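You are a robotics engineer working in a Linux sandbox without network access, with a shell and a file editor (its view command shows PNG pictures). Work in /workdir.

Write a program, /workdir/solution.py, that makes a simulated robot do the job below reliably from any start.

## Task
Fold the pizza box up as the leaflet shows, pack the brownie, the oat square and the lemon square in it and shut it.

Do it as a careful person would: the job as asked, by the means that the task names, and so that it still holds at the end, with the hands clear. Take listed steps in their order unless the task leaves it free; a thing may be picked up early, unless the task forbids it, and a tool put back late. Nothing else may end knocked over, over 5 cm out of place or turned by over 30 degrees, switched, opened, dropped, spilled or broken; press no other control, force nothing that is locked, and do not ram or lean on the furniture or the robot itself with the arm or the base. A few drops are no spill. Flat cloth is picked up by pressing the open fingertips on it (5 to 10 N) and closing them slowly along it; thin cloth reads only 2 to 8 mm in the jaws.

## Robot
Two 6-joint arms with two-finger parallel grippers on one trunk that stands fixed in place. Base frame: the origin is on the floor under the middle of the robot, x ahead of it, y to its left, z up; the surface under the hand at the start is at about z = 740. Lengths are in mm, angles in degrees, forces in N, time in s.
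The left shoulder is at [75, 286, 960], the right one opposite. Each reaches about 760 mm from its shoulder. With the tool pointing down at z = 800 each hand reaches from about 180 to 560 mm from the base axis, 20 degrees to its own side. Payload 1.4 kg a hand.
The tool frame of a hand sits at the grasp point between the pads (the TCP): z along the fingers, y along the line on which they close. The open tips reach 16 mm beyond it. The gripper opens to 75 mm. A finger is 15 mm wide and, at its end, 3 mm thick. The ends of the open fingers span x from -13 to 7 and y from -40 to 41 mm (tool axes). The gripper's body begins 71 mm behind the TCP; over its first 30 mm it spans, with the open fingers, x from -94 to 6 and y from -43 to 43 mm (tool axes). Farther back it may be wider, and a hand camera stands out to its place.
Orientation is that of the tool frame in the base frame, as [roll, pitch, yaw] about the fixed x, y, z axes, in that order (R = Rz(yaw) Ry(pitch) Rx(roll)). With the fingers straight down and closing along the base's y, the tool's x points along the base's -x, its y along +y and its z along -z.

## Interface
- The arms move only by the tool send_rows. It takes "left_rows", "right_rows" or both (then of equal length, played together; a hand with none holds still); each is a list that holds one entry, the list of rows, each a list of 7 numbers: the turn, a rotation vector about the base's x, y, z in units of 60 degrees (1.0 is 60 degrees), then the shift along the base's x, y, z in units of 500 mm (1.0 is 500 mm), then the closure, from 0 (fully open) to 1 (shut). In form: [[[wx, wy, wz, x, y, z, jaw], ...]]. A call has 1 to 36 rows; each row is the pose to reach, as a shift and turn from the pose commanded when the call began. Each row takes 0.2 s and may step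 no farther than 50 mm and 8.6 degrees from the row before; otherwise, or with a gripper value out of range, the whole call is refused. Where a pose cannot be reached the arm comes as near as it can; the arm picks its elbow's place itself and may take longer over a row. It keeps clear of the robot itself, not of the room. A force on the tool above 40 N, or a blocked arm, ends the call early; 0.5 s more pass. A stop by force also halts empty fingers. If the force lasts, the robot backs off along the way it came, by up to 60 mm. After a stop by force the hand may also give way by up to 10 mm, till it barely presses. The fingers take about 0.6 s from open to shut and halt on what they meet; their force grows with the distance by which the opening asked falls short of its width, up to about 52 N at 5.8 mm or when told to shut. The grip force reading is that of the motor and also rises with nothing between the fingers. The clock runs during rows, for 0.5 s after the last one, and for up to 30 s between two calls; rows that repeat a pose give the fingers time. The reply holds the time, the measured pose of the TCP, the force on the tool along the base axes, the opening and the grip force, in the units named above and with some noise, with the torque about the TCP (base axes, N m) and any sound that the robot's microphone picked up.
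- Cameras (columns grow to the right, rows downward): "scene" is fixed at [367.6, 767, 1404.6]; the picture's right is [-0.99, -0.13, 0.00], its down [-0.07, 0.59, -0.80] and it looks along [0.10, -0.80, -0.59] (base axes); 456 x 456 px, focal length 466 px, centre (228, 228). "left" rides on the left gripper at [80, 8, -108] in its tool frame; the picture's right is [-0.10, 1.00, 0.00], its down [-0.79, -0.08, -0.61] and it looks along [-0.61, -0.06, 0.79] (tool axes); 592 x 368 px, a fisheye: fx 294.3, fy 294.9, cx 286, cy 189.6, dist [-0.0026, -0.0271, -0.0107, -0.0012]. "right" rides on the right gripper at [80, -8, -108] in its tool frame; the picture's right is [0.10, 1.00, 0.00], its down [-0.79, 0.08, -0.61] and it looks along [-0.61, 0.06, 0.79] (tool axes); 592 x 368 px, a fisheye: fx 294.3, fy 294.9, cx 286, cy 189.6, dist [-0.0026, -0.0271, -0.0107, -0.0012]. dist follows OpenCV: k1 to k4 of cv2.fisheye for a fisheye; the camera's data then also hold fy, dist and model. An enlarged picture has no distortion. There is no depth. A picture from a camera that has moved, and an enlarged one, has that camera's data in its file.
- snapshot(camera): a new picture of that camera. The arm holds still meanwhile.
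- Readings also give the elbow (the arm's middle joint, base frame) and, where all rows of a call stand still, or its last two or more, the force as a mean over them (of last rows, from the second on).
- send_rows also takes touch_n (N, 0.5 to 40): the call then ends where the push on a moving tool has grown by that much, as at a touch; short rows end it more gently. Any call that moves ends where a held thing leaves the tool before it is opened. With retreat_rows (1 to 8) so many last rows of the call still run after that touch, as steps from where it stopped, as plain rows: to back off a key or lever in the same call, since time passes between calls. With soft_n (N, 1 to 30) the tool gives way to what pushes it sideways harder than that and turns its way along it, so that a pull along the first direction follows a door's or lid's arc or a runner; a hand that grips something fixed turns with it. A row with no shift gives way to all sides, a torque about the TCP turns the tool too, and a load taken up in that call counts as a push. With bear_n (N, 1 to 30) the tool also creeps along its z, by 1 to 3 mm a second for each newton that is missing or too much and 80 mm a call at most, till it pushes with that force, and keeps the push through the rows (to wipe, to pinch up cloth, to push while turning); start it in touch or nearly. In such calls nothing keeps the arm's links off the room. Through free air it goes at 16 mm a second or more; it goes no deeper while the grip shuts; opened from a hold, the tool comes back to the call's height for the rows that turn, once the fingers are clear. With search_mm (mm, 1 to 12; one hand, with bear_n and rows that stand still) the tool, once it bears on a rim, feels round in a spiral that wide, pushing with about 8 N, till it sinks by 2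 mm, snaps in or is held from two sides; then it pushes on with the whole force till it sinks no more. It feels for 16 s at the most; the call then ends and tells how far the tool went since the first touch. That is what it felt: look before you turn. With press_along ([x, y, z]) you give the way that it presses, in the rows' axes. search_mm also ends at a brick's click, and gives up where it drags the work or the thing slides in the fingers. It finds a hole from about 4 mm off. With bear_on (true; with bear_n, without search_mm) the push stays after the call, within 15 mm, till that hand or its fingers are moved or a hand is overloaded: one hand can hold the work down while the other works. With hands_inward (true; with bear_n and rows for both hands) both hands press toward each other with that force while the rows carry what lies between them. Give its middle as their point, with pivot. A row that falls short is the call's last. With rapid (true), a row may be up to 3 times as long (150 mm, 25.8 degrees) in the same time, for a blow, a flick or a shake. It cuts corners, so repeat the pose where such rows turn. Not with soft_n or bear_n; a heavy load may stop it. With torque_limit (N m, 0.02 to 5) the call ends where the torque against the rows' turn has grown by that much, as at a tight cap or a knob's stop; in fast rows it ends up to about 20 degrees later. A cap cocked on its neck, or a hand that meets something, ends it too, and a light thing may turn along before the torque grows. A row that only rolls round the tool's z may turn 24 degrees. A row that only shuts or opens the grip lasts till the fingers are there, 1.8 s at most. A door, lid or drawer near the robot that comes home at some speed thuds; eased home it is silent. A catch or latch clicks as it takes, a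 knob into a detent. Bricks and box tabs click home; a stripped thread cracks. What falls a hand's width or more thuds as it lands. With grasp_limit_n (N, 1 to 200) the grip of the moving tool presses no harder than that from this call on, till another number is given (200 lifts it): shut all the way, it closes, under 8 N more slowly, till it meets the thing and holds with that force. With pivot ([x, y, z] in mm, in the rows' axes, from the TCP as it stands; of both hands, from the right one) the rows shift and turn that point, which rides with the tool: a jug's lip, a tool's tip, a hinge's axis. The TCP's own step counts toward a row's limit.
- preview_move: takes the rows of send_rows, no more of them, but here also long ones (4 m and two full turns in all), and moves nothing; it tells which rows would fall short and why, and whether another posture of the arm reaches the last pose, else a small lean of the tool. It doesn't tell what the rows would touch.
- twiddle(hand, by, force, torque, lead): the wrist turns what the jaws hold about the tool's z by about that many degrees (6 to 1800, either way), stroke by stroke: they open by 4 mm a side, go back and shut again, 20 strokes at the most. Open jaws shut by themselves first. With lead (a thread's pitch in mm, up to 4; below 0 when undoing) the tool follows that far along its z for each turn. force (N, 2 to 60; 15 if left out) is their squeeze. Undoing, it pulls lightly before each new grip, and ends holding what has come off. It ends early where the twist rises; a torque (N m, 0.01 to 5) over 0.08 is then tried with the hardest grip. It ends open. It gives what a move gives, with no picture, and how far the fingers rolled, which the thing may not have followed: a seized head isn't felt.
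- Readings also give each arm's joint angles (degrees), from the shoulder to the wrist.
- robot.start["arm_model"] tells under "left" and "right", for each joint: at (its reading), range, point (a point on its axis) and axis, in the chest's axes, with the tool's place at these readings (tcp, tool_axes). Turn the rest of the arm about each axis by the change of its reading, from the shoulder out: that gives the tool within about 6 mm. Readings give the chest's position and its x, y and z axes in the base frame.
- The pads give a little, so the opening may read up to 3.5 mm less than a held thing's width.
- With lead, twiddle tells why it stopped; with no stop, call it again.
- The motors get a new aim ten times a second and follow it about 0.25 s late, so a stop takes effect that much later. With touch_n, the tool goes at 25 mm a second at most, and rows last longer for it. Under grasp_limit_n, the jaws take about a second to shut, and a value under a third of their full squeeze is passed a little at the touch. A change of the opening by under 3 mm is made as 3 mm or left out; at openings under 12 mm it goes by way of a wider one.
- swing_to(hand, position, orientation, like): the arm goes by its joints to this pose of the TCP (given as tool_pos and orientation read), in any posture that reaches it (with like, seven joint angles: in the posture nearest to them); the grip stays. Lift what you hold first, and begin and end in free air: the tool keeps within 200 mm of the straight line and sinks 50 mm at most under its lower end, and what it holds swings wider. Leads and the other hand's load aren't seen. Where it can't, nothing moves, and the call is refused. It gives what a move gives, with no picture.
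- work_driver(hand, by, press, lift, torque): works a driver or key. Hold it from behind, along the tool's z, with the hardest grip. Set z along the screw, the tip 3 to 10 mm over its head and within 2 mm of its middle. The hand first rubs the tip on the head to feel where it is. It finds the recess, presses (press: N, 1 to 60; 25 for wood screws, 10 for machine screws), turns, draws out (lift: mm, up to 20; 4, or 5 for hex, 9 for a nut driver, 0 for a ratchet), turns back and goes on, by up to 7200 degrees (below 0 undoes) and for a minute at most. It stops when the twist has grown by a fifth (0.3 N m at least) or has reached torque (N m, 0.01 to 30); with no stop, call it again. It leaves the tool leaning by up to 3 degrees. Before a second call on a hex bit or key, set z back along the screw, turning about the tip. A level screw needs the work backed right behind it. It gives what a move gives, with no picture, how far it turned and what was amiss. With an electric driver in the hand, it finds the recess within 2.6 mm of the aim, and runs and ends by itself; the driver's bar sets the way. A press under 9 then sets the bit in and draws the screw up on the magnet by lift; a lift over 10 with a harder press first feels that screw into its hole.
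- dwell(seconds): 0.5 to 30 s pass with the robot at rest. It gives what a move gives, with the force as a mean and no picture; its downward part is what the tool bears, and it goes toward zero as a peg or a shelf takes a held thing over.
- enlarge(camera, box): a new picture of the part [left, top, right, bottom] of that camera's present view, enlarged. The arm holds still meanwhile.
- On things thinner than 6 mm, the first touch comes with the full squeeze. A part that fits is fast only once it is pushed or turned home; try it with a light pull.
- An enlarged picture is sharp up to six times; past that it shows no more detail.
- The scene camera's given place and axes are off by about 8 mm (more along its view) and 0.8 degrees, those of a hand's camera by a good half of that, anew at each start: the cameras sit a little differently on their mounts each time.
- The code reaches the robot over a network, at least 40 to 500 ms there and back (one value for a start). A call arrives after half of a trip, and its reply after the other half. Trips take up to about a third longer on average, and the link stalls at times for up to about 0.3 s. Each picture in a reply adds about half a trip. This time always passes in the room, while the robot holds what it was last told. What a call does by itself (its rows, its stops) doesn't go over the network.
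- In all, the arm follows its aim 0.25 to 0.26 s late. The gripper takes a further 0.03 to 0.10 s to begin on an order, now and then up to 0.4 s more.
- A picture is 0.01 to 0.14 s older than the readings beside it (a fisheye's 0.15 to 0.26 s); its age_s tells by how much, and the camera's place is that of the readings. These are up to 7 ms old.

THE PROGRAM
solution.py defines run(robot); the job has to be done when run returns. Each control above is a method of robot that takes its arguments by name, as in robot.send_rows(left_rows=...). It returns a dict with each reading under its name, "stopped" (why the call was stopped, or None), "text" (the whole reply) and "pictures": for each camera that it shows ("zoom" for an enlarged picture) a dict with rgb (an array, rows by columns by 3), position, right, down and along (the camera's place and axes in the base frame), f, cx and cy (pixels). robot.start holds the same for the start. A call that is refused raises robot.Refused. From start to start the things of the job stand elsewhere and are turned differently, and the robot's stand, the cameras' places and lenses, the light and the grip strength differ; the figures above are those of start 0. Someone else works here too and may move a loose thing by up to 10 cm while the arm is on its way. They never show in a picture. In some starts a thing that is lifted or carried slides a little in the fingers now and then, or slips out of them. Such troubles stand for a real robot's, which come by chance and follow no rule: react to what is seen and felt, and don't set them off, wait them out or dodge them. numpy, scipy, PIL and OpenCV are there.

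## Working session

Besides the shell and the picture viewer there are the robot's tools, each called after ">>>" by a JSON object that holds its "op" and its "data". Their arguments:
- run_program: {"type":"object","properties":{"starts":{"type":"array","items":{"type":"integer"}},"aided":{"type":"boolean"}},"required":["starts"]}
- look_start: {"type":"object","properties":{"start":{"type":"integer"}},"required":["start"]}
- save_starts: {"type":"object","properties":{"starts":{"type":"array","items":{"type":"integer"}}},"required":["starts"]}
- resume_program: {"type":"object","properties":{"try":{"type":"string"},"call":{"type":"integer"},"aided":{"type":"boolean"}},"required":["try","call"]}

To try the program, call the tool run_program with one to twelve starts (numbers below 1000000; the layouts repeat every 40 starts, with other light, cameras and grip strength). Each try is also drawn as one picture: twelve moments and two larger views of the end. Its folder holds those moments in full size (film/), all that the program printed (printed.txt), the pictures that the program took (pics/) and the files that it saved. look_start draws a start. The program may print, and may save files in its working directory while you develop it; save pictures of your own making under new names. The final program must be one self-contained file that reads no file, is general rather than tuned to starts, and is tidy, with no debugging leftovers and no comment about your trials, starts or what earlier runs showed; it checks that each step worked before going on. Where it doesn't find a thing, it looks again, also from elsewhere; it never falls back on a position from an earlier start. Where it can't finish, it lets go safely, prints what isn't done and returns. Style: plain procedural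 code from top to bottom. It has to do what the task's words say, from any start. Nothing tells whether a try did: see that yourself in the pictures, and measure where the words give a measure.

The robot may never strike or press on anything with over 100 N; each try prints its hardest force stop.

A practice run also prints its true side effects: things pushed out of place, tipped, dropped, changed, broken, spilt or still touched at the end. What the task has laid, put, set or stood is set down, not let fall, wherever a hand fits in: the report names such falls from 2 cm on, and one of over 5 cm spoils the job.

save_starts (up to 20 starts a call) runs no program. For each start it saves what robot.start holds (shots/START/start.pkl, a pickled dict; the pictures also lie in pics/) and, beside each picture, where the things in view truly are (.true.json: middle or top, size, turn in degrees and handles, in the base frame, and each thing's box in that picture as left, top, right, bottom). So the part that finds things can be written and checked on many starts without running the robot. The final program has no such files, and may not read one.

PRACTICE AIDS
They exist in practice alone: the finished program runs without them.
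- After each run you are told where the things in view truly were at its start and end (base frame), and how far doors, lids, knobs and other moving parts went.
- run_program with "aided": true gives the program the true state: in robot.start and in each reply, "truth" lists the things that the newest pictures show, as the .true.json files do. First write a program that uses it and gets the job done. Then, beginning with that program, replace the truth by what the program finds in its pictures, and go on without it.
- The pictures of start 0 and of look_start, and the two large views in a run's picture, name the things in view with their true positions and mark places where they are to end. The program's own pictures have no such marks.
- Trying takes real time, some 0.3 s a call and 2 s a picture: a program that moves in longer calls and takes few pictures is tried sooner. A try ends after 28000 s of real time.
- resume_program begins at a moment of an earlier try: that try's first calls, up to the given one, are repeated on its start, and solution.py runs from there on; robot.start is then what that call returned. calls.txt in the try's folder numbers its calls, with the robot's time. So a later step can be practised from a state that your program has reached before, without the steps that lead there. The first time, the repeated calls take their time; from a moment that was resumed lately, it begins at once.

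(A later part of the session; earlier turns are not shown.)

```bash
cd /workdir; cat src/b_box.py src/c_see.py
```

```text
# ---------------------------------------------------------------- the box

def mirrored(half):
    return half + [(-x, y) for x, y in half[::-1]]


def flipped(s, outline):
    return [(s * x, y) for x, y in outline]


# Each panel: its parent, a point of its crease, the way out from there and its outline, all as it lies flat.
PANELS = {'floor': (None, (0, 0), (0, 1), mirrored([(76.5, 81.6), (76.5, -81.6)])),
          'front wall': ('floor', (0, -81.6), (0, -1), mirrored([(76.3, -81.6), (76.3, -128.6)])),
          'wall top': ('front wall', (0, -128.6), (0, -1), mirrored([(72.4, -128.6), (72, -135.3)])),
          'inner wall': ('wall top', (0, -135.3), (0, -1), mirrored([(72, -135.3), (69.6, -178.4)])),
          'back wall': ('floor', (0, 81.6), (0, 1), mirrored([(75.5, 128.9), (75.5, 81.6)])),
          'lid': ('back wall', (0, 128.9), (0, 1), mirrored([(72, 280.4), (72, 128.9)])),
          'lid flap': ('lid', (0, 280.4), (0, 1), mirrored([(54.8, 318.5), (66.4, 280.4)]))}
LATCHED = {'front wall': 89.4, 'wall top': 87.6, 'inner wall': 92.5, 'left side': 89.5, 'right side': 89.5,
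           'left front ear': 90, 'right front ear': 90}  # the angles that the tabs in their slots fix
SIDE = {-1: 'left', 1: 'right'}
for s, name in SIDE.items():
    PANELS[name + ' side'] = ('floor', (76.5 * s, 0), (s, 0), flipped(
        s, [(76.5, 78.25), (121.9, 78.25), (121.9, -78.25), (76.5, -78.25)]))
    PANELS[name + ' front ear'] = (name + ' side', (0, -78.25), (0, -1), flipped(
        s, [(78.6, -78.25), (119.9, -78.25), (119.8, -117.2), (109.6, -136.9), (78.6, -136.9)]))
    PANELS[name + ' back ear'] = (name + ' side', (0, 78.25), (0, 1), flipped(
        s, [(78.7, 78.25), (78.7, 131.9), (110.5, 131.9), (120, 112.4), (120, 78.25)]))
    PANELS[name + ' lid wing'] = ('lid', (72 * s, 0), (s, 0), flipped(
        s, [(72, 273), (109.7, 258.1), (109.8, 176.7), (102.6, 162.3), (94.8, 150), (86.9, 141.1), (79, 135.9),
            (72, 134.2)]))


def panel_frames(angles):
    """Turn and shift that take each panel from flat to its place in the box frame."""
    frames = {}
    for name, (parent, crease, out, _) in PANELS.items():
        R0, t0 = frames[parent] if parent else (np.eye(3), np.zeros(3))
        crease, R = np.array([*crease, 1.5]), turn(np.array([out[1], -out[0], 0.0]), angles.get(name, 0))
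        frames[name] = (R0 @ R, t0 + R0 @ (crease - R @ crease))
    return frames


def spread(outline, step=8):
    """Points all over a panel."""
    P = np.array(outline, 'f4')
    grid = np.mgrid[P[:, 0].min():P[:, 0].max():step, P[:, 1].min():P[:, 1].max():step].reshape(2, -1).T
    points = [p for p in grid if cv2.pointPolygonTest(P, (float(p[0]), float(p[1])), False) > 0]
    for a, b in zip(P, np.roll(P, 1, 0)):
        points += list(np.linspace(a, b, int(norm(b - a) / step) + 2))
    return np.c_[points, np.full(len(points), 1.5)]


PANEL_POINTS = {name: spread(panel[3]) for name, panel in PANELS.items()}


def card_points(angles, skip=()):
    return np.vstack([PANEL_POINTS[name] @ R.T + t for name, (R, t) in panel_frames(angles).items() if name not in skip])


def placed(x, y, yaw):
    return np.array([x, y, TABLE]), turn(UP, yaw)


def yaw_of(R):
    return np.degrees(np.arctan2(R[1, 0], R[0, 0]))


def spot_of(place):
    return np.array([*place[0][:2], yaw_of(place[1])])


def to_box(p):
    return (p - S['place'][0]) @ S['place'][1]


def from_box(p):
    return np.asarray(p, float) @ S['place'][1].T + S['place'][0]


# ---------------------------------------------------------------- keeping clear

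# The arm as balls (x, y, z, radius): a finger and the gripper in the tool frame, the rest on its links.
FINGER = np.array([(0, 2, 8, 6), (-8, 5, -15, 13), (-15, 9, -44, 20), (-50, 10, -50, 15), (-82, 11, -56, 15)], float)
PALM = np.array([(-20, 22, -78, 24), (-68, 22, -78, 24), (-20, -22, -78, 24), (-68, -22, -78, 24), (-44, 0, -105, 32),
                 (-44, 0, -135, 32), (-44, 0, -166, 32), (92, 0, -120, 22), (20, 0, -118, 10), (55, 0, -119, 10)], float)
LIMBS = {3: np.array([(399, 0, 1319, 40), (399, 0, 1349, 44), (325, 0, 1284, 38), (362, 0, 1314, 38)], float),
         2: np.array([(x, 0, 1284, 35) for x in (275, 225, 175, 125, 80)], float),
         1: np.array([(80, 0, z, 40) for z in (1224, 1145, 1066)], float)}
RADII = np.vstack([FINGER, FINGER, PALM, *LIMBS.values()])[:, 3]
CELL, MAP_CORNER, MAP_SHAPE = 4.0, np.array([0, -700.0]), (250, 350)  # the map of the table


def balls(hand, q, w):
    L = links(hand, q)
    R, p = L[5][0] @ TOOL, L[5][0] @ TCP + L[5][1]
    finger = FINGER[:, :3] + np.asarray(w, float)[..., None, None] * [0, 0.5, 0] + 0 * p[..., None, :]
    tool = np.concatenate([finger, finger * [1, -1, 1], PALM[:, :3] + 0 * p[..., None, :]], -2)
    limbs = [B[:, :3] @ inverse(L[i][0]) + L[i][1][..., None, :] for i, B in LIMBS.items()]
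    return np.concatenate([tool @ inverse(R) + p[..., None, :]] + limbs, -2)


def on_map(distances, P):
    cell = np.clip(((P[..., :2] - MAP_CORNER) / CELL + 0.5).astype(int), 0, np.array(MAP_SHAPE) - 1)
    return distances[cell[..., 0], cell[..., 1]]


def off_body(hand, B):
    """Least distance of the balls from the robot's chest and shoulder."""
    d = np.minimum(np.hypot(np.maximum(B[..., 0] - 161, 0), np.maximum(B[..., 2] - 857, 0)),
                   np.hypot(B[..., 0] - 60, B[..., 1] - 300 * SIGN[hand]) - 57)
    return (d - RADII)[..., :-6].min(-1)


def room(hand, B):
    """Least distance of the balls from the robot's body, the table and the things on it."""
    d = B[..., 2] - TABLE - 3
    d[..., [0, 1, 5, 6]] = 999
    for distances, top in S['things']:
        d = np.minimum(d, np.hypot(on_map(distances, B), np.maximum(B[..., 2] - top, 0)))
    return np.minimum((d - RADII).min(-1), off_body(hand, B))


def off_card(B, angles=None, skip=()):
    """Least distance of the balls from the panels that stand up."""
    P = card_points(angles or S['angles'], skip)
    P = np.vstack([from_box(P[P[:, 2] > 8]), np.zeros(3)])
    return (np.minimum(cKDTree(P).query(B, distance_upper_bound=120)[0], 120) - RADII).min(-1)


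def apart(B, other):
    """Least distance of the balls from those of the other arm, in any of its poses."""
    A, C = B.reshape(-1, 3).astype('f4'), other.reshape(-1, 3).astype('f4')
    d = np.sqrt(np.maximum((A * A).sum(1)[:, None] + (C * C).sum(1) - 2 * A @ C.T, 0))
    d -= np.tile(RADII, len(C) // len(RADII)).astype('f4')
    return (d.min(1).reshape(B.shape[:-1]) - RADII).min(-1)


def arm_now(hand):
    """The arm where it is and where it is aimed."""
    return balls(hand, np.array([S[hand]['aim'], S[hand]['sent']]), S[hand]['w'])


def reach(hand, way):
    """Joint angles, their margins and the balls along a way, and the balls where its forces aim the arm."""
    P, R = tool_poses(way)
    Q, margin = backward(hand, P, R)
    W = [k['w'] or 0 for k in way]
    push = overshoot(hand, Q, np.array([k['p'] for k in way]), np.array([k['F'] for k in way]))
    return Q, margin, balls(hand, Q, W), balls(hand, Q + push, W)


def between(points):
    return np.vstack([np.linspace(a, b, int(np.degrees(abs(b - a).max()) / 3.5) + 2)[1:]
                      for a, b in zip(points[:-1], points[1:])])


def raised(hand, p, R, z):
    """Joint angles at the highest place up to z over a pose that the arm reaches."""
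    Q, margin = backward(hand, p + np.linspace(0, max(z - p[2], 0), 9)[:, None] * UP, R + np.zeros((9, 1, 1)))
    return Q[max(np.cumprod(margin > 2).sum() - 1, 0)]


def travel(hand, target, load=0, wait=0):
    """Go to a waypoint in free air by a route that keeps clear of everything; a load hangs that far down."""
    arm, dice = S[hand], np.random.default_rng(0)
    w = arm['w'] if target['w'] is None else target['w']
    start, end = forward(hand, arm['aim']), (target['p'] - target['R'] @ target['off'], target['R'])
    goal, margin = backward(hand, *end)
    if margin < -1:
        raise Setback('a pose is beyond the %s arm' % hand)
    other, best = arm_now(OTHER[hand]), (-np.inf, None)
    for attempt in range(160):
        heights = [0, 860, 900, 950][attempt] + np.zeros(2) if attempt < 4 else dice.uniform(800, 1000, 2)
        a, b = raised(hand, *start, heights[0]), raised(hand, *end, heights[1])
        middle = (a + b) / 2 + (attempt > 3) * dice.normal(0, [0.3, 0.35, 0.25, 0.3, 0.25, 0.2])
        Q = between([arm['aim'], a, np.clip(middle, Q_LOW + 0.1, Q_HIGH - 0.1), b, goal])
        B = balls(hand, Q, max(w, arm['w']))
        tips = forward(hand, Q)[0][:, 2] - 14 - load - TABLE
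        clear = np.min([room(hand, B) * 2, off_card(B - load * UP) * 1.5, apart(B, other) - 5, tips], 0)
        score = clear.min() - min(clear[0], clear[-1], 30)
        if score > best[0]:
            best = (score, Q)
        if score > -3:
            break
    if best[0] < -20:
        raise Setback('no clear way for the %s arm' % hand)
    p, R = forward(hand, np.vstack([arm['aim'], best[1]]))
    cost = np.cumsum(np.maximum(norm(np.diff(p, axis=0)) / 38, np.degrees(norm(rotvec(R[1:] @ inverse(R[:-1])))) / 7.2))
    at = np.linspace(0, cost[-1], int(cost[-1]) + 2)[1:]
    Q = np.array([np.interp(at, np.r_[0, cost], np.r_[first, column]) for first, column in zip(arm['aim'], best[1].T)]).T
    arm['F'], arm['off'] = np.zeros(3), target['off']
    follow({hand: (Q, [w] * len(Q), 0)}, wait=wait)


def park(hand):
    """Take a hand out of the way, to its own side of the box."""
    y = np.clip(SIGN[hand] * S['place'][0][1] + 310, 330, 560)
    target = pose([250, y * SIGN[hand], 975], turn(UP, SIGN[hand] * (y - 300) / 6) @ DOWN, 75)
    if norm(fingertips(hand) - target['p']) > 60:
        travel(hand, target)


def lift_off(hand, height=70, w=None):
    """Stop pushing and go straight up."""
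    p, R = forward(hand, S[hand]['aim'])
    top = forward(hand, raised(hand, p, R, p[2] + height))[0]
    move(hand, [pose(p + R @ TIP, R, w, n=3), pose(top + R @ TIP, R)])


def recover():
    """After a setback: let go, lift clear and make the arms' commands known again."""
    for hand in HANDS:
        for _ in range(3):
            try:
                if fingertips(hand)[2] < 880 or S[hand]['F'].any():
                    lift_off(hand, w=min(opening(hand) + 20, 75))
                if S[hand].pop('adrift', False):
                    p, R = forward(hand, S[hand]['sent'])
                    S['reply'] = S['robot'].swing_to(
                        hand=hand, position=p.tolist(), like=list(S['reply'][hand + '_joint angles']),
                        orientation=Rotation.from_matrix(R).as_euler('xyz', degrees=True).tolist())
                break
            except (Setback, S['robot'].Refused):
                take_over(hand, opening(hand))
                S[hand]['adrift'] = True


def attempt(action, *arguments):
    """Do something, and tell whether it went through without a setback."""
    try:
        action(*arguments)
        return True
    except (Setback, S['robot'].Refused) as setback:
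        print('Setback:', setback)
        recover()
        return False


def merit(hand, way, skip=None, angles=None):
    """How safely the arm goes a way on the box (under 0: not at all), and its balls on it, as reached and as aimed."""
    way = on_box(way)
    margin = backward(hand, *tool_poses(way))[1].min()
    if margin < 0:
        return 4 * margin - 20, None
    _, _, B, aimed = reach(hand, way)
    score = min(4 * margin, 2 * room(hand, B).min(), 2 * off_body(hand, aimed).min() + 10)
    if skip is not None and score > 0:
        score = min(score, 3 * off_card(B, angles, skip).min())
    return score, np.stack([B, aimed], 1)


def best_of(plans):
    return max(plans, key=lambda plan: plan[0])


# ---------------------------------------------------------------- seeing the box

def borders(outline):
    """Outward normals and offsets of the sides of a convex outline."""
    P = np.array(outline, float)
    sides = np.roll(P, -1, 0) - P
    normals = sides[:, ::-1] * [1, -1] / norm(sides)[:, None]
    normals *= np.sign(((P - P.mean(0)) * normals).sum(1))[:, None]
    return normals, (normals * P).sum(1)


BORDERS = {name: borders(panel[3]) for name, panel in PANELS.items()}


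def outside(name, P):
    return (P[..., :2] @ BORDERS[name][0].T - BORDERS[name][1]).max(-1)


def rim(name):
    """Points round a panel: x, y, the way out and the kind of edge (0 crease, 1 cut, 2 slot)."""
    P, rows = np.array(PANELS[name][3], float), []
    for a, b, out in zip(P, np.roll(P, -1, 0), BORDERS[name][0]):
        for p in np.linspace(a, b, int(norm(b - a) / 5) + 2)[1:-1]:
            if not (p[1] < -178 and 21 < abs(p[0]) < 62):
                rows.append([*p, *out, min(outside(other, p + out) for other in PANELS) > 0])
    if name == 'floor':
        rows += [[s * x, y, 0, out, 2] for s in SIDE for x in range(27, 57, 5) for y, out in ((-72.1, -1), (-76.6, 1))]
    return np.array(rows, float)


RIMS = {name: rim(name) for name in PANELS}


def descendants(names):
    found = list(names)
    for name, panel in PANELS.items():
        if panel[0] in found and name not in found:
            found.append(name)
    return found


def view_of(hand, picture):
    """A hand camera's picture, balanced on the green of the table, with the state of the arms."""
    rgb = cv2.GaussianBlur(picture['rgb'].astype('f4'), (0, 0), 0.8) + 6
    L = np.log(cv2.GaussianBlur(rgb, (0, 0), 0.9))
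    red, blue = L[..., 0] - L[..., 1], L[..., 2] - L[..., 1]
    green = (red + blue < -0.2) & (abs(red - blue + 0.05) < 0.55) & (L[..., 1] > 3.4)
    balance = np.median([red[green], blue[green], L[..., 1][green]], 1) if green.sum() > 3000 else [-0.15, -0.1, 4.66]
    red, blue, q = red - balance[0], blue - balance[1], read_joints(hand)
    p, R = forward(hand, q)
    U, _, V = np.linalg.svd(np.array([picture['right'], picture['down'], picture['along']]).T)
    return dict(hand=hand, lens={k: picture[k] for k in ('f', 'fy', 'cx', 'cy', 'dist')},
                mount=((picture['position'] - p) @ R, R.T @ U @ V), q=q, lag=S[hand]['sent'] - q,
                arms=np.array([balls(h, true_joints(h), opening(h)) for h in (hand, OTHER[hand])]),
                warmth=(rgb[..., 0] * np.exp(-balance[0]) - 0.85 * rgb[..., 1]) * np.exp(-balance[2]),
                shade=np.log(rgb[..., 0]), tint=np.stack([red, blue, L[..., 1] - balance[2]], -1),
                table=((red + blue < 0.09) & (abs(red - blue) < 0.4) & (red < 0.17) & (L[..., 1] > 3.2)).astype('f4'),
                card=((red > 0.22) & (blue < -0.04)).astype('f4'))


def camera(view, errors=None):
    """Where the camera truly was, and its axes."""
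    hand, (c, C) = view['hand'], view['mount']
    errors = S['errors'][hand] if errors is None else errors
    p, R = forward(hand, view['q'] + misreading(hand, view['q'], view['lag'], errors))
    return p + R @ (c + errors[3, :3]), R @ rot(np.radians(errors[3, 3:])) @ C


def project(lens, eye, P):
    d = (P - eye[0]) @ eye[1]
    r = np.hypot(d[..., 0], d[..., 1]) + 1e-9
    t = np.minimum(np.arctan2(r, d[..., 2]), 1.3)
    scale = t * np.polyval([*lens['dist'][::-1], 1], t * t) / r
    return d[..., :2] * scale[..., None] * [lens['f'], lens['fy']] + [lens['cx'] - 0.5, lens['cy'] - 0.5]


def sample(image, U):
    return map_coordinates(image, [U[..., 1], U[..., 0]], order=1, mode='nearest')


def in_picture(U):
    return (abs(U[..., 1] - 184) < 179) & (np.hypot(U[..., 0] - 286, U[..., 1] - 190) < 280)


def behind_chest(eye, P):
    at = np.clip((857 - P[..., 2]) / np.maximum(eye[..., 2] - P[..., 2], 1), 0, 1)
    return np.minimum(P[..., 0], P[..., 0] + at * (eye[..., 0] - P[..., 0])) < 163


def behind_arms(arms, eye, P):
    """Which points the robot hides from the eye."""
    C, radii = arms.reshape(-1, 3) - eye, np.tile(RADII, len(arms)) + 4
    C, radii = C[norm(C) > 62], radii[norm(C) > 62]
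    far = norm(P - eye)[:, None]
    along = (P - eye) / far @ C.T
    hit = ((C * C).sum(1) - along ** 2 < radii ** 2) & (along > 0) & (along < far + radii)
    return hit.any(1) | behind_chest(eye, P)


def card_ahead(frames, eye, P, margin):
    """How far before each point its line of sight first meets a panel (very negative: it meets none)."""
    first = np.full(len(P), -1e4)
    for name, (R, t) in frames.items():
        a, d = (eye - t) @ R, (P - eye) @ R
        s = (1.5 - a[2]) / (d[:, 2] + 1e-9)
        hit = (s > 0) & (outside(name, a + s[:, None] * d) < margin)
        first = np.where(hit, np.maximum(first, (1 - s) * norm(d)), first)
    return first


def edges(view, eye, place, angles, names):
    """The edges of some panels that the camera can see, and where they should be in its picture."""
    frames, spot, parts = panel_frames(angles), (eye[0] - place[0]) @ place[1], []
    for name in names:
        (R, t), E = frames[name], RIMS[name]
        local = (spot - t) @ R
        face, out = np.sign(local[2] - 1.5), np.c_[E[:, 2:4], np.zeros(len(E))]
        blunt = (E[:, 4] == 1) & (((local[:2] - E[:, :2]) * E[:, 2:4]).sum(1) > 0) & (R[2, 2] < 0.8)
        flat = np.c_[E[:, :2], np.where(blunt, 1.5, 1.5 + 1.5 * face)]
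        across = np.cross(np.cross(UP, out), flat - local)
        across *= (np.sign((across * (out - 0.15 * face * UP)).sum(1)) / (norm(across) + 1e-9))[:, None]
        parts.append((np.full(len(E), list(PANELS).index(name)), flat, E[:, 4], flat @ R.T + t, across @ R.T))
    panel, flat, kind, P, across = (np.concatenate(column) for column in zip(*parts))
    world = P @ place[1].T + place[0]
    U = project(view['lens'], eye, world)
    normal = project(view['lens'], eye, world + across @ place[1].T) - U
    skyline = (card_ahead(frames, spot, P + 5 * across, 0) < -9e3) | (kind == 2)
    seen = (in_picture(U) & ~behind_arms(view['arms'], eye[0], world) & (skyline | (kind > 0))
            & (card_ahead(frames, spot, P - 0.5 * across, 2) < np.where(kind == 2, 5, 16)))
    found = dict(panel=panel, flat=flat, kind=kind, U=U, normal=normal / (norm(normal)[:, None] + 1e-9), skyline=skyline)
    return {key: value[seen] for key, value in found.items()}


def profiles(image, E, steps):
    return sample(image, E['U'][:, None] + E['normal'][:, None] * steps[:, None])


def snap(view, E, reach):
    """Keep the edge points where the card ends within so many pixels, and move them there."""
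    steps = np.arange(-reach - 1.25, reach + 1.3, 0.25)
    v = profiles(view['warmth'], E, steps)
    drop = (v[:, :-10] - v[:, 10:]) / (v[:, :-10] + v[:, 10:] + 0.5)
    k = ((v[:, :-10] - v[:, 10:]) * (drop > 0.06) * (1 - 0.3 * abs(steps[5:-5]) / reach)).argmax(1)
    good = E['skyline'] & (k > 0) & (k < drop.shape[1] - 1)
    moved = dict(E, U=E['U'] + E['normal'] * steps[5:-5][k][:, None])
    return {key: value[good] for key, value in moved.items()}


def misfit(view, eye, place, frames, E):
    R, t = (np.array(column)[E['panel']] for column in zip(*frames.values()))
    U = project(view['lens'], eye, (times(R, E['flat']) + t) @ place[1].T + place[0])
    return ((U - E['U']) * E['normal']).sum(1)


def fit(view, place, angles, names, hinges=(), slack=1, reaches=(14, 7, 4, 2.5, 2.5), shift=30):
    """Bring the box, and some of its hinges, onto its skyline in a picture. Also gives the edge points that agree."""
    eye, x = camera(view), np.zeros(6 + len(hinges))
    spread = np.r_[shift, shift, slack, 0.15 * slack, 0.15 * slack, shift / 4, [5] * len(hinges)]

    def state(x):
        return ((place[0] + x[:3], rot(np.radians(x[3:6])) @ place[1]),
                dict(angles, **{name: angles[name] + change for name, change in zip(hinges, x[6:])}))

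    def residuals(x):
        moved, bent = state(x)
        d = misfit(view, eye, moved, panel_frames(bent), E) / scale
        return np.r_[d / np.sqrt(1 + d * d / 2) * np.where(E['kind'] > 0, 0.5, 0.25), x / spread]

    for reach in reaches:
        expected = edges(view, eye, *state(x), names)
        E, scale = snap(view, expected, reach), reach / 3.5
        x = least_squares(residuals, x, x_scale=spread, max_nfev=8).x
    place, angles = state(x)
    close = abs(misfit(view, eye, place, panel_frames(angles), E)) < 1.3
    return place, angles, {key: value[close] for key, value in E.items()}, close.sum() / (expected['skyline'].sum() + 20)


def search(views, place, angles, names, far, turned):
    """The pose near `place` at which the box best covers the card in the pictures and leaves the table free."""
    frames = panel_frames(angles)
    inner = card_points(angles, [name for name in PANELS if name not in names])[::11]
    ring = np.mgrid[-170:171:16, -230:370:16, 0:1].reshape(3, -1).T.astype(float)
    gap = cKDTree(card_points(angles)[:, :2]).query(ring[:, :2])[0]
    ring, parts = ring[(gap > 8) & (gap < 40)], []
    for view in views:
        eye = camera(view)
        free = ring[card_ahead(frames, (eye[0] - place[0]) @ place[1], ring, 5) < -9e3]
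        vote = view['card'] - view['table']
        parts += [(view['lens'], eye, inner, vote), (view['lens'], eye, free, -vote)]
    best = spot_of(place)
    for step, spin, steps, spins in ((18, 6, int(far / 18), int(turned / 6)), (6, 2, 2, 2)):
        tries = best + np.mgrid[-steps:steps + 1, -steps:steps + 1, -spins:spins + 1].reshape(3, -1).T * [step, step, spin]
        R, score = inverse(turn(UP, tries[:, 2])), 0
        for lens, eye, P, vote in parts:
            U = project(lens, eye, P @ R + np.c_[tries[:, :2], np.full(len(tries), TABLE)][:, None])
            column, row = np.clip(U[..., 0], 0, 591).astype(int), np.clip(U[..., 1], 0, 367).astype(int)
            score = score + (vote[row, column] * in_picture(U)).sum(1)
        best = tries[score.argmax()]
    return placed(*best)


def evidence(view, angles, names):
    """How well the picture bears out some panels at these angles."""
    eye, steps = camera(view), np.arange(-3, 3.1, 1)
    E = edges(view, eye, S['place'], angles, names)
    warmth, shade = profiles(view['warmth'], E, steps), profiles(view['shade'], E, steps)
    inner, outer = warmth[:, :2].mean(1), warmth[:, -2:].mean(1)
    ends = np.clip((inner - outer) / (inner + 0.1) / 0.45, 0, 1)
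    line = np.clip(np.maximum(shade[:, 0], shade[:, -1]) - shade[:, 2:5].mean(1), 0, 0.3) / 0.3
    P = from_box(card_points(angles, [name for name in PANELS if name not in names])[::3])
    U = project(view['lens'], eye, P)
    return (np.where(E['skyline'], ends, line) - 0.4).sum() - 0.5 * sample(view['table'], U[in_picture(U)]).sum()


def locate(view, choices=()):
    """Find the box in a picture. Each choice is a list of ways in which some hinges may now stand."""
    doubtful = descendants([name for options in choices for name in options[0]])
    known = [name for name in PANELS if name not in doubtful]
    place, _, _, quality = fit(view, S['place'], S['angles'], known)
    if quality < 0.7:
        again = fit(view, search([view], S['place'], S['angles'], known, 130, 36), S['angles'], known)
        place = again[0] if again[3] > quality else place
    before, angles, S['place'] = S['place'], dict(S['angles']), place
    for options in choices:
        names = descendants(options[0])
        angles.update(max(options, key=lambda option: evidence(view, dict(angles, **option), names)))
    if angles['inner wall'] == LATCHED['inner wall']:
        angles.update(LATCHED)
    hinges = [name for name in PANELS if angles[name] > 5 and angles[name] != LATCHED.get(name)]
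    place, angles, _, quality = fit(view, place, angles, PANELS, hinges, 1, (4, 2.5, 2.5))
    S['place'] = before
    return placed(*spot_of(place)), angles, quality


def calibrate(views):
    """Fit the arms' errors and the blank's pose to the edge points found in pictures of the flat blank."""
    frames, start = panel_frames({}), spot_of(S['place'])
    free = ERROR_SPREAD > 0

    def state(x):
        errors = {hand: ERRORS.copy() for hand in HANDS}
        for hand, part in zip(HANDS, np.split(x[3:], 2)):
            errors[hand][free] += part * ERROR_SPREAD[free]
        return placed(*(start + 20 * x[:3])), errors

    def residuals(x):
        place, errors = state(x)
        d = [misfit(view, camera(view, errors[view['hand']]), place, frames, view['edges']) for view in views]
        return np.concatenate([x] + [v * np.sqrt(16 / len(v) / (1 + np.mean(v * v) / 9) ** 0.5) for v in d])

    return state(least_squares(residuals, np.zeros(3 + 2 * free.sum()), max_nfev=12).x)
```

```bash
cd /workdir; cat src/d_look.py src/e_fold.py
```

```text
# ---------------------------------------------------------------- looking round

LEANS = np.array([turn(UP, a) @ turn(Y_AXIS, lean) @ turn(UP, spin - a) @ DOWN for lean in (0, 15, 28, 40, 50)
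                  for a in (range(0, 360, 30) if lean else [0]) for spin in range(0, 360, 30)])
GAZE = np.array([-0.37, 0, 0.929])  # in the tool frame: the middle of what the camera sees past the fingers
GRID = np.dstack([*(np.mgrid[:MAP_SHAPE[0], :MAP_SHAPE[1]] * CELL + MAP_CORNER[:, None, None]), np.full(MAP_SHAPE, TABLE)])


def snapshot(hand):
    return view_of(hand, S['robot'].snapshot(camera=hand)['pictures'][hand])


def viewpoints(hand, target, distance, points):
    """Safe poses that aim the camera at a target: joint angles, slant of the gaze and which points it sees."""
    lens, (c, C) = S['cameras'][hand]
    eye = target - distance * LEANS @ GAZE
    Q, margin = backward(hand, eye - LEANS @ c, LEANS)
    R, eye, Q = LEANS[margin > 5], eye[margin > 5], Q[margin > 5]
    B = balls(hand, Q, 75)
    safe = (np.minimum(room(hand, B), off_card(B)) > 18) & (apart(B, arm_now(OTHER[hand])) > 30)
    R, eye, Q = R[safe], eye[safe, None], Q[safe]
    U = project(lens, (eye, R @ C), points)
    across, row = abs(U[..., 0] - 286), U[..., 1]
    free = (row < 145) | ((across < 55) & (row < 265)) | (across > row - 60)
    return Q, np.degrees(np.arccos(-(R @ GAZE)[:, 2])), in_picture(U) & free & ~behind_chest(eye, points)


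def go_and_see(hand, q):
    p, R = forward(hand, q)
    travel(hand, pose(p + R @ TIP, R, 75), wait=2)
    return snapshot(hand)


def rim_points(names):
    frames = panel_frames(S['angles'])
    return from_box(np.vstack([np.c_[RIMS[name][::2, :2], 0 * RIMS[name][::2, 0]] @ frames[name][0].T + frames[name][1]
                               for name in names]))


def look(choices=(), names=('floor',), slant=0, only=None):
    """Find the box anew, with these panels in view; from other places too, if the first picture is not clear."""
    names, tried = descendants([name for options in choices for name in options[0]]) or names, []
    hand = only or min(HANDS, key=lambda hand: norm(fingertips(hand) - S['place'][0]))
    for n in range(6):
        if not only:
            hand = OTHER[hand] if n in (2, 4) else hand
            attempt(park, OTHER[hand])
        wanted = rim_points(names)
        points, target = np.vstack([wanted, rim_points(PANELS)]), (wanted.min(0) + wanted.max(0)) / 2
        Q, slants, seen = (np.concatenate(part) for part in zip(
            *[viewpoints(hand, target, distance + 25 * n, points) for distance in (250, 310)]))
        if not len(Q):
            continue
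        score = (seen[:, :len(wanted)].mean(1) + 0.6 * seen[:, len(wanted):].mean(1) - 0.008 * abs(slants - slant)
                 - 0.12 * abs(Q - S[hand]['aim']).max(1) - sum(norm(Q - q) < 0.6 for q in tried))
        tried.append(Q[score.argmax()])
        try:
            place, angles, quality = locate(go_and_see(hand, tried[-1]), choices)
        except Setback:
            recover()
            continue
        if quality > 0.5:
            moved = norm(place[0] - S['place'][0]) > 45
            S['place'], S['angles'] = place, angles
            if not moved:
                return
    raise Unfinished('the box cannot be seen')


def approach(hand, waypoint):
    """Go to a waypoint over the box, and check from there that the box still lies where it did."""
    travel(hand, on_box([waypoint])[0], wait=1)
    view = snapshot(hand)
    place, _, agreeing, quality = fit(view, S['place'], S['angles'], PANELS, reaches=(6, 3, 2.5), shift=2)
    if quality < 0.25 and len(agreeing['U']) / max(quality, 1e-3) > 70:
        raise Setback('the box has moved')
    if quality > 0.5:
        S['place'] = placed(*spot_of(place))


def distances(taken):
    return cv2.distanceTransform((~taken).astype('u1'), cv2.DIST_L2, 5) * CELL


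def under_box(margin):
    return cKDTree(from_box(card_points(S['angles']))[:, :2]).query(
        GRID[..., :2], distance_upper_bound=margin)[0] < margin


def map_table(views):
    """Map the table's front edge and what stands on it: low to the right of the box, higher to the left and behind."""
    seen, green, P = np.zeros(MAP_SHAPE), np.zeros(MAP_SHAPE), GRID.reshape(-1, 3)
    for view in views:
        eye = camera(view)
        U = project(view['lens'], eye, P)
        visible = in_picture(U) & (norm(P - eye[0]) < 750)
        visible[visible] = ~behind_arms(view['arms'], eye[0], P[visible])
        seen += visible.reshape(MAP_SHAPE)
        green += (visible & (sample(view['table'], U) > 0.7)).reshape(MAP_SHAPE)
    green = cv2.morphologyEx((green > 0.3 * seen).astype('u1'), cv2.MORPH_OPEN, np.ones((4, 4))) > 0
    x, y = GRID[..., 0], GRID[..., 1] - S['place'][0][1]
    columns = green.any(0) & (abs(y[0]) < 420)
    S['edge'] = np.percentile(x[green.argmax(0), 0][columns], 30) - CELL / 2
    taken = ~green & ~under_box(11) & (x > S['edge'] + 25)
    taken = cv2.morphologyEx(taken.astype('u1'), cv2.MORPH_OPEN, np.ones((4, 4))) > 0
    tall = x > S['edge'] + np.where(y > 60, 400, 520)
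    S['things'] = [(distances(taken), 772), (distances(taken & (y > 0)), 845), (distances(taken & tall), 1000)]


def survey_poses(hand, dice):
    """Poses, as unlike each other as can be, from which the camera sees much of the flat blank."""
    points, options = rim_points(PANELS), []
    for _ in range(8):
        target = from_box([dice.uniform(-60, 60) - 25 * SIGN[hand], dice.uniform(-70, 230), 0])
        Q, slants, seen = viewpoints(hand, target, dice.uniform(230, 330), points)
        options.append(Q[(seen.mean(1) > 0.5) & (slants < 48)])
    options, chosen, route = np.vstack(options), [S[hand]['aim']], [S[hand]['aim']]
    for _ in range(10):
        chosen.append(options[norm((options[:, None] - chosen) * [2, 2, 2, 1, 1.3, 0.8]).min(1).argmax()])
    chosen = chosen[1:]
    while chosen:
        route.append(chosen.pop(int(abs(np.array(chosen) - route[-1]).max(1).argmin())))
    return route[1:]


def match_blank(view, far, slack):
    place = search([view], S['place'], S['angles'], PANELS, far, 0.4 * far) if far else S['place']
    _, _, view['edges'], view['quality'] = fit(view, place, S['angles'], PANELS, slack=slack, reaches=(20, 12, 7, 4, 2.5))


def survey():
    """Find the flat blank, calibrate both arms on pictures of it and map the table."""
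    views = [view_of(hand, S['robot'].start['pictures'][hand]) for hand in HANDS]
    S['cameras'] = {view['hand']: (view['lens'], view['mount']) for view in views}
    dice = np.random.default_rng(0)
    for _ in range(3):
        S['place'] = search(views[-4:], S['place'], S['angles'], PANELS, 200, 60)
        unknown = ~under_box(45)
        S['things'] = [(distances(unknown & (GRID[..., 1] < S['place'][0][1])), 790),
                       (distances(unknown & (GRID[..., 1] > S['place'][0][1])), 850),
                       (distances(unknown & (GRID[..., 0] > np.where(GRID[..., 1] > S['place'][0][1], 520, 660))), 1000)]
        views = []
        for hand in HANDS:
            attempt(park, OTHER[hand])
            for q in survey_poses(hand, dice):
                attempt(lambda: views.append(go_and_see(hand, q)))
        attempt(lambda: views.append(go_and_see('right', backward('right', np.array([370, -200, 985]), DOWN)[0])))
        for far, slack in ((54, 20), (0, 5)):
            for view in views:
                match_blank(view, far, slack)
            good = [view for view in views if view['quality'] > 0.55]
            S['place'], S['errors'] = calibrate(good)
        sound = [view['hand'] for view in good if np.std(misfit(
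            view, camera(view), S['place'], panel_frames({}), view['edges'])) < 2.5]
        if min(sound.count(hand) for hand in HANDS) >= 8:
            for hand in HANDS:
                S[hand]['aim'] = true_joints(hand)
            map_table(views)
            return
        S['errors'] = {hand: ERRORS for hand in HANDS}
    raise Unfinished('the flat box cannot be found')


# ---------------------------------------------------------------- shifting the box and holding it down

def on_table(points):
    """How far behind the table's front edge these points of the box are."""
    return from_box(points)[..., 0].min() - S['edge']


def slide(way, low):
    """Poses in the box frame of a hand that slides the box through these places."""
    return [pose(to_box(c + R @ low['p']), S['place'][1].T @ R @ low['R'], low['w'], F=low['F']) for c, R in way]


def drag(target):
    """Press on the box with open jaws and slide it to a place, or part of the way there."""
    here, spots = spot_of(S['place']), (0, 40) + (170,) * int(S['angles']['back wall'] < 5)
    for part in (1, 0.5, 0.25):
        stops, plans = [placed(*(here + (target - here) * t)) for t in np.linspace(0, part, 4)], []
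        for hand, y, pitch, spin in product(HANDS, spots, (0, 20, -20), range(0, 360, 30)):
            way = slide(stops, pose([0, y, 3], turn(UP, spin) @ turn(Y_AXIS, pitch) @ DOWN, 66, F=-12 * UP))
            way = [shifted(way[0], 60 * UP, F=0 * UP)] + way + [shifted(way[-1], 60 * UP, F=0 * UP)]
            score = min(merit(hand, way)[0], on_table([k['p'] for k in way]) - 25, 40)
            if score > 0:
                score = min(score, merit(hand, way[:2], ())[0])
            plans.append((score - abs(pitch) / 5 - abs(y - 40) / 15, hand, way))
        score, hand, way = best_of(plans)
        if score > 5:
            break
    if score < -5:
        raise Setback('the box cannot be dragged')
    first, last = way[1], way[-2]
    pull = 5 * (last['p'] - first['p']) / max(norm(last['p'] - first['p']), 8)
    park(OTHER[hand])
    approach(hand, way[0])
    work(hand, [shifted(first, 10 * UP, F=0 * UP), dict(first, F=0 * UP), first])
    work(hand, [dict(k, F=k['F'] + pull) for k in way[1:-1]], step=10, swing=2)
    work(hand, [dict(last, n=2), dict(last, F=0 * UP), way[-1]])
    S['place'] = stops[-1]


def free_places(ideal):
    """Where the box is, and where it can be slid without touching anything, nearest to the ideal place first."""
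    here, P = spot_of(S['place']), card_points(S['angles'])[::4]
    spots = ideal + np.mgrid[-60:91:15, -120:121:15, -24:25:12].reshape(3, -1).T
    spots = np.vstack([here, spots[np.abs(spots - here).max(1) > 8]])
    gaps = []
    for t in np.linspace(0, 1, 6):
        at = here + t * (spots - here)
        Q = P[:, :2] @ inverse(turn(UP, at[:, 2]))[:, :2, :2] + at[:, None, :2]
        gaps.append(np.min([Q[..., 0] - 136] + [on_map(distances, Q) + 99 * (TABLE + P[:, 2] > top + 8)
                                                for distances, top in S['things']], (0, 2)))
    free = (np.min(gaps, 0) >= min(gaps[0][0] - 2, 8)) & (gaps[-1] >= 14)
    free[0] = gaps[0][0] > 2 or not free.any()
    cost = norm((spots - ideal) * [1, 0.5, 2.2]) - 25 * (np.arange(len(spots)) == 0)
    return spots[free][cost[free].argsort()]


def arrange(ideal, planner, *arguments):
    """Plan a step, after sliding the box to a place that suits it."""
    for turns_left in range(5, -1, -1):
        place, plans = S['place'], []
        for spot in free_places(np.array(ideal, float))[:60] if turns_left else [spot_of(place)]:
            S['place'] = placed(*spot)
            here = norm(spot - spot_of(place)) < 1
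            plan = planner(*arguments)
            plans.append((plan[0] + 5 * here, here, spot, plan))
            if plans[-1][0] > 11:
                break
        S['place'] = place
        score, here, spot, plan = best_of(plans)
        if here and score > 0:
            return plan[1:]
        if here:
            break
        attempt(drag, spot)
        look()
    raise Unfinished('the arms do not reach the box')


def holds(hand, spots, press, turns=LEANS):
    """Ways to press on the box with shut fingers at one of the spots: score, spot, turn and balls."""
    turns, spots = np.tile(turns, (len(spots), 1, 1)), np.repeat(spots, len(turns), 0)
    c, R = from_box(spots), S['place'][1] @ turns
    Q, margin = backward(hand, c - R @ TIP, R)
    spots, turns, c, Q, margin = (v[(margin > 6) & (c[:, 0] > S['edge'] + 15)] for v in (spots, turns, c, Q, margin))
    B, aimed = balls(hand, Q, 0), balls(hand, Q + overshoot(hand, Q, c, -press * UP), 0)
    score = np.min([(margin - 3) * 3, room(hand, B) * 2, off_body(hand, aimed) * 2], 0)
    for lift in (0, 25, 50):
        score[score > 10] = np.minimum(score[score > 10], 3 * off_card(B[score > 10] + lift * UP))
    return [v[score > 10] for v in (score, spots, turns, B, aimed)]


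def best_hold(options, other):
    """The hold that keeps best clear of the other arm."""
    score, spots, turns, B, aimed = options
    if other is None or not len(score):
        return -99, None
    gap = np.minimum(apart(B, other), apart(aimed, other)) - 15
    total = np.minimum(np.minimum(score, gap), 36) + 0.02 * (np.minimum(score, 60) + np.minimum(gap, 60))
    return total.max(), pose(spots[total.argmax()], turns[total.argmax()], 0)


def hold_down(hand, hold, press):
    park(OTHER[hand])
    approach(hand, shifted(hold, 65 * UP))
    work(hand, [shifted(hold, 10 * UP), hold, dict(hold, F=-press * UP)], grasp_limit_n=20)


def range_of(name, low, high):
    return [{name: angle} for angle in range(low, high + 1, 2)]


# ---------------------------------------------------------------- sides, wings and the lid's flap

# Each of them: the middle of its crease, its length and the angle at which it should come to rest.
FLAPS = {'left side': ((-76.5, 0), 45.4, 87), 'right side': ((76.5, 0), 45.4, 87), 'lid flap': ((0, 280.4), 38.1, 30),
         'left lid wing': ((-72, 212), 37.8, 93), 'right lid wing': ((72, 212), 37.8, 93)}


def flap_grip(name, side, pitch, shift):
    """How a hand stands astride a flap: `side` tells which finger is the inner one."""
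    inward = -np.array([*PANELS[name][2], 0.0])
    R = np.array([np.cross(inward * side, -UP), inward * side, -UP]).T @ turn(Y_AXIS, pitch)
    return dict(crease=np.array([*FLAPS[name][0], 1.5]) + shift * np.cross(UP, inward), inward=inward,
                length=FLAPS[name][1], side=side, R=R, heel=-4 * np.sign(pitch))


def astride(g, a, z, tilt, span, w, press=0, along=0, finger=1, n=0):
    """The inner fingertip (finger -1: the outer) a inside the crease and z over it; a tilt lifts the outer one."""
    return pose(g['crease'] + a * g['inward'] + z * UP, turn(np.cross(UP, g['inward']), tilt) @ g['R'], w,
                (g['heel'], finger * g['side'] * (span / 2 + 1), 14), along * g['inward'] - press * UP, n)


def ratchet(hand, g, start, level):
    """With one finger on the crease, take the flap's edge on the other and tilt it up, a little more each time."""
    L = g['length']
    wide = L + 13
    approach(hand, astride(g, 7, 60, 6, wide, wide))
    work(hand, [astride(g, 7, 12, level, wide, wide), astride(g, 7, 1.5, level, wide, wide, n=2),
                astride(g, 7, 1.5, level, wide, wide, 17, 2)], grasp_limit_n=20)
    work(hand, [astride(g, 1, 1.5, level, L, L, 17, 1, n=4)], wait=1)
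    for tilt in (30, 45, 48)[int(start > 8) + int(start > 20):]:
        work(hand, [astride(g, 2, 1.5, level, L, 0, 17, 2)], wait=5, grasp_limit_n=10)
        span = opening(hand)
        work(hand, [astride(g, 3, 1.5, tilt, span, 0, 17)], swing=5)
        slipped = opening(hand) < max(span - 9, 0.6 * L)
        work(hand, [astride(g, 3, 1.5, tilt, wide, wide, 17, n=3)])
        if slipped or tilt == 48:
            break
        work(hand, [astride(g, 3, 1.5, level, wide, wide, 17)])
    work(hand, [astride(g, 3, 1.5, tilt - 10, wide, wide, 5), astride(g, 15, 10, 10, wide, wide),
                astride(g, 25, 20, 2, 75, 75, n=3), astride(g, 25, 60, 2, 75, 75)])


def stroke_way(g, start, end, top=42, press=17):
    """Fold a raised flap over with the outer finger while the inner one holds the box down; and the way back."""
    L = g['length']
    a = min(68 - L * cosd(start), L + 11)

    def point(angle, r):
        return np.array([-r * cosd(angle) - 1.5 * sind(angle), r * sind(angle) - 1.5 * cosd(angle)])

    def polar(v):
        return norm(v), np.degrees(np.arctan2(v[1], -v[0]))

    last = min(end, 90 + top)
    (d0, e0), (d1, e1) = polar(point(start, L) - [a, 1.5]), polar(point(last, L) - [a, 1.5])
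    first_depth, last_depth = d0 * sind(e0 - 2), max(8, d1 * sind(e1 - top))
    way = [astride(g, a, 55, 2, 75, 75), astride(g, a, 10, 2, 75, 75), astride(g, a, 1.5, 2, 75, 75, n=2),
           astride(g, a, 1.5, 2, 75, 75, press)]
    for t in np.linspace(0, 1, int((last - start) / 6) + 1):
        d, e = polar(point(start + t * (last - start), L) - [a, 1.5])
        depth = first_depth + t * (last_depth - first_depth)
        w, tilt = np.sqrt(d * d - depth * depth) - 1, min(top, e - np.degrees(np.arcsin(depth / d)))
        way.append(astride(g, a, 1.5, tilt, w, w, press, 3))
    for i, angle in enumerate(np.linspace(last, end, int((end - last) / 4) + 1)[1:]):
        tip = point(angle, L - last_depth)
        d, e = polar(tip - [a, 3])
        w, tilt = d - 2, min(top, e)
        way.append(astride(g, *tip, tilt, w, w, min(24, press + (angle - last) / 1.5), 7 * (180 - angle) / 45, -1, 1 if i else 3))
    return way, [astride(g, a, 1.5, tilt, w, w, 12), astride(g, a, 1.5, 12, 70, 70, 12, n=7),
                 astride(g, a, 1.5, 12, 70, 70), astride(g, a, 55, 5, 70, 70)]


def stroke(hand, g, start, end):
    way, back = stroke_way(g, start, end)
    approach(hand, way[0])
    work(hand, way[1:], wait=1, grasp_limit_n=40)
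    work(hand, back)


def plan_flap(name):
    plans, L = [], FLAPS[name][1]
    for side, pitch, shift in product((1, -1), (0, 12, -12, 24, -24), (0, -15, 15)):
        g = flap_grip(name, side, pitch, shift)
        way = [astride(g, 7, 60, 6, L + 13, L + 13), astride(g, 7, 1.5, -5, L + 13, L + 13, 17), astride(g, 3, 1.5, 48, L, L, 17)]
        if FLAPS[name][2] > 40:
            way += [astride(g, 35, 1.5, 2, 75, 75, 17), astride(g, L + 11, 1.5, 42, 30, 30, 20), astride(g, L + 11, 55, 5, 70, 70)]
        for hand in HANDS:
            score = min(merit(hand, way, descendants([name]))[0], on_table([k['p'] for k in way]) - 15, 24)
            plans.append((score - abs(pitch) / 4 - abs(shift) / 5, hand, g))
    return best_of(plans)


def fold_flap(name, ideal):
    """Fold a flap beyond its angle, in stages, until it springs back to that angle."""
    goal = FLAPS[name][2]
    end, levels = 16.5 + goal / 0.595, [-4.5, -3, -6]
    for _ in range(12):
        hand, g = arrange(ideal, plan_flap, name)
        start = S['angles'][name]
        park(OTHER[hand])
        if start < 30:
            attempt(ratchet, hand, g, start, levels[0])
            levels = levels[1:] + levels[:1]
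        elif start < 66:
            attempt(stroke, hand, g, start, 115 if start < 50 else 140)
        elif attempt(stroke, hand, g, start, end):
            end = min(end + 5, 177)
        look([range_of(name, -4, 110)], slant=25 * (start < 30))
        if S['angles'][name] > goal - 3.5:
            return
    raise Unfinished('the %s does not stay folded' % name)


# ---------------------------------------------------------------- the ears

def ear_name(sx, sy):
    return SIDE[sx] + (' front ear' if sy < 0 else ' back ear')


def ear_way(sx, sy, pitch, end, r=43, z=22):
    """Sweep an ear round with the inner finger and pinch it against its side wall; and the way back."""
    R, depth, start = leaning(pitch, 0, 90), 43 - z, S['angles'][ear_name(sx, sy)]
    edge = 7 + depth * np.tan(np.radians(max(pitch, 0))) if sy > 0 else 6 + (depth - 2) * np.tan(np.radians(41 - pitch))
    wall = 76.5 + 30 * cosd(S['angles'][SIDE[sx] + ' side'])

    def at(e, up=0):
        inner = wall - r * sind(e) + 1.5 * cosd(e) + 5 * np.clip(3 * cosd(e), 0, 1)
        w = max(wall + 1.5 + np.interp(e, [125, 150], [7, 0]) - inner, 13)
        push = np.interp(e, [start, start + 20, 125, 150], [0, 2, 3, 0]) * np.array([-sx * cosd(e), -sy * sind(e), 0])
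        return pose([sx * (inner + w / 2), sy * (78.25 + r * cosd(e) + 1.5 * sind(e) + edge), z + up], R, w, F=push)

    sweep = [at(start - 14, 45), at(start - 14)] + [at(e) for e in np.arange(end, start - 14, -8)[::-1]]
    return sweep, [dict(k, F=np.zeros(3)) for k in [at(e) for e in (150, 135, 120, 105, 90, 72)] + [at(72, 45)]]


def plan_ear(sx, sy):
    spots = [(x, y, 3) for x in (-45, 0, 45) for y in (-112, -45, 0, 45, 112) if np.hypot(x - 60 * sx, y - 78 * sy) > 90]
    plans = [(-99,)]
    for hand in HANDS:
        own = [(*merit(hand, ear_way(sx, sy, pitch, 166)[0][::2]), pitch) for pitch in (0, 12, 24)]
        if best_of(own)[0] > best_of(plans)[0]:
            options = holds(OTHER[hand], spots, 15)
            for score, B, pitch in own:
                clear, hold = best_hold(options, B)
                plans.append((min(min(score, 36) - pitch / 10, clear), hand, pitch, hold))
    return best_of(plans)


def sweep_ear(sx, sy, end, hand, pitch, hold):
    hold_down(OTHER[hand], hold, 15)
    sweep, back = ear_way(sx, sy, pitch, end)
    approach(hand, sweep[0])
    work(hand, sweep[1:-5], grasp_limit_n=200)
    work(hand, sweep[-5:], wait=1)
    work(hand, back)
    park(hand)
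    lift_off(OTHER[hand])


def fold_ear(sx, sy, ideal):
    name = ear_name(sx, sy)
    for end in (166, 168, 170, 172, 172):
        attempt(sweep_ear, sx, sy, end, *arrange(ideal, plan_ear, sx, sy))
        look([range_of(name, -10, 110)])
        if S['angles'][name] > 82:
            return
    raise Unfinished('the %s does not stay folded' % name)


# ---------------------------------------------------------------- the front wall

FRONT = [{'front wall': a, 'wall top': 0.42 * b, 'inner wall': 0.58 * b}
         for a in range(0, 92, 4) for b in range(0, 151, 10) if b < 3 * a + 5]
FRONT.append({name: LATCHED[name] for name in FRONT[0]})


def tip_way(sx, lean, cam, angle=45):
    """Clamp a side wall, tip the tray onto its front strip, so that the table bends that, and set it down."""
    R = leaning(-lean, 0, 90 * cam)
    grip, hinge = np.array([78 * sx, -15, 14]), np.array([0, -81.6, 0])

    def at(a, press):
        return pose(hinge + turn(X_AXIS, a) @ (grip - hinge), turn(X_AXIS, a) @ R, 0, F=-press * UP)

    up = [at(a, 4) for a in np.linspace(0, angle, 7)[1:]]
    return ([pose(grip + 65 * UP, R, 45), pose(grip, R, 45), pose(grip, R, 0, n=5)], up,
            up[-2::-1] + [at(0, 0), pose(grip, R, 35, n=3), pose(grip + 65 * UP, R, 35)])


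def plan_tip():
    plans = []
    for hand, sx, lean, cam in product(HANDS, SIDE, (5, 15, 25), (1, -1)):
        ways = tip_way(sx, lean, cam)
        score = min(merit(hand, ways[0] + ways[1])[0], on_table([0, -115, 0]), 30)
        plans.append((score - abs(lean - 15) / 5 - 4 * (cam < 0), hand, ways))
    return best_of(plans)


def tip_tray(hand, ways):
    park(OTHER[hand])
    approach(hand, ways[0][0])
    work(hand, ways[0][1:], grasp_limit_n=200)
    if not 1 < opening(hand) < 6:
        raise Setback('the side wall is not in the jaws')
    work(hand, ways[1], swing=4)
    work(hand, ways[2], swing=4)


def strip_point(front, top, r):
    """(y, z) on the outer face of the inner wall, r from its crease, with the front wall and the top folded so far."""
    def along(a):
        return np.array([-cosd(a), sind(a)])

    return [-81.6, 1.5] + 47 * along(front) + 6.7 * along(front + top / 2) + r * along(front + top) + 1.5 * along(front + top - 90)


def roll_way(pitch, x):
    """For the right hand: raise the front strip, push it up and over the ears, and fold the inner wall down."""
    R, front = leaning(0, pitch), S['angles']['front wall']
    top = S['angles']['wall top'] + S['angles']['inner wall']

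    def at(y, z, w, finger, F=(0, 0), n=0):
        return pose([x, y, z], R, w, (4, -finger * w / 2, 14), (0, *F), n)

    def against(a, b):
        return strip_point(a, b, 46) - [0, 14] if a + b < 90 else strip_point(a, b, 32)

    rise = []
    if front < 32:
        y, z = against(front, top)
        rise = [at(y - 12, z + 55, 70, -1), at(y - 12, max(z, 4), 70, -1), at(y, max(z, 4), 70, -1, (2.5, 0))]
        for a in np.linspace(front, 86, 9)[1:]:
            rise.append(at(*against(a, top + 0.35 * (a - front)), np.interp(a, [25, 60], [70, 45]), -1,
                           (np.interp(a, [20, 90], [3, 3.5]), np.interp(a, [20, 70], [1.5, 0]))))
        rise += [at(*against(65, 18), 45, -1), at(*against(42, 6), 45, -1), at(*against(42, 6) + [0, 55], 45, -1)]
        front, top = 42, 6
    if top < 50:
        over = [at(*against(front, top) + [-14, 55], 4, 1, n=4), at(*against(front, top) + [-14, 0], 4, 1)]
        over += [at(*against(front + t * (90 - front), top + t * max(34 - top, 0)) - [5, 0], w, 1, (f, 0))
                 for t, w, f in ((0.27, 8, 1), (0.54, 24, 2), (0.79, 40, 3), (1, 56, 4))]
        over += [at(*strip_point(90, b, 32) - [4 * cosd(b), 0], 62, 1, np.array([cosd(b) + 0.1, -sind(b)]) * (2.5 + b / 18))
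                 for b in (48, 60, 72, 84, 96)]
    else:
        y, z = strip_point(front, 0, -12)
        over = [at(y - 14, z + 75, 75, -1), at(y - 14, z + 30, 75, -1)]
        over += [at(*strip_point(a, top, 32) + [-4, 2], 62, 1, (2, -2)) for a in (70, 80, 90)]
    down = [at(*strip_point(90, b, 32), w, 1, (-g, -f), 2) for b, w, g, f in
            ((110, 62, 2, 8), (124, 56, 3, 8), (136, 42, 2, 8), (148, 30, 0, 7), (160, 21, 0, 5), (172, 14, 0, 4), (180, 8, 0, 3))]
    return rise, over, down


def plan_roll():
    plans = [(-99,)]
    for s, hand in SIDE.items():
        own = []
        for pitch, x in product((10, 22, 35), (10, 35)):
            ways = [sided(s, way) for way in roll_way(pitch, x)]
            own.append((*merit(hand, sum(ways, [])), ways, (35 - pitch) / 10 + (35 - x) / 20))
        if best_of(own)[0] > best_of(plans)[0]:
            floor = holds(OTHER[hand], [(x * s, y, 3) for x in (-35, -20, 0, 20) for y in (10, 30, 50)], 20)
            wall = holds(OTHER[hand], [(-48 * s, -75.5, 66)], 30, LEANS[(abs(LEANS[:, 0, 1]) > 0.8) & (LEANS[:, 2, 2] < -0.85)])
            for score, B, ways, oddity in own:
                if score > 0:
                    (clear, hold), (free, seat) = best_hold(floor, B[-18::2]), best_hold(wall, B[-1:])
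                    plans.append((min(score, clear, free + 4, 30) - oddity, hand, ways, hold, seat))
    return best_of(plans)


def roll_over(hand, ways, hold, seat):
    """Roll the inner wall over the ears, pinch the double wall and press it down till its tabs click home."""
    holder, (rise, over, down) = OTHER[hand], ways
    hold_down(holder, hold, 20)
    approach(hand, (rise + over)[0])
    work(hand, (rise + over)[1:], grasp_limit_n=200)
    work(hand, down)
    work(hand, [dict(down[-1], w=0, n=6)], grasp_limit_n=8)
    lift_off(holder)
    if not 7 < opening(hand) < 14:
        raise Setback('the inner wall is not down')
    travel(holder, on_box([shifted(seat, 30 * UP)])[0])
    seat = shifted(seat, -14 * UP)
    work(holder, [seat] + [dict(seat, F=-press * UP, n=3) for press in (8, 16, 24, 30)], wait=2)
    lift_off(holder, 50)
    park(holder)
    lift_off(hand, w=35)


def fold_front(ideal):
    for _ in range(7):
        if S['angles']['front wall'] < 9:
            attempt(tip_tray, *arrange(ideal, plan_tip))
        else:
            attempt(roll_over, *arrange(ideal, plan_roll))
        look([FRONT], slant=25)
        if S['angles']['inner wall'] == LATCHED['inner wall']:
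            return
    raise Unfinished('the front wall does not lock')
```

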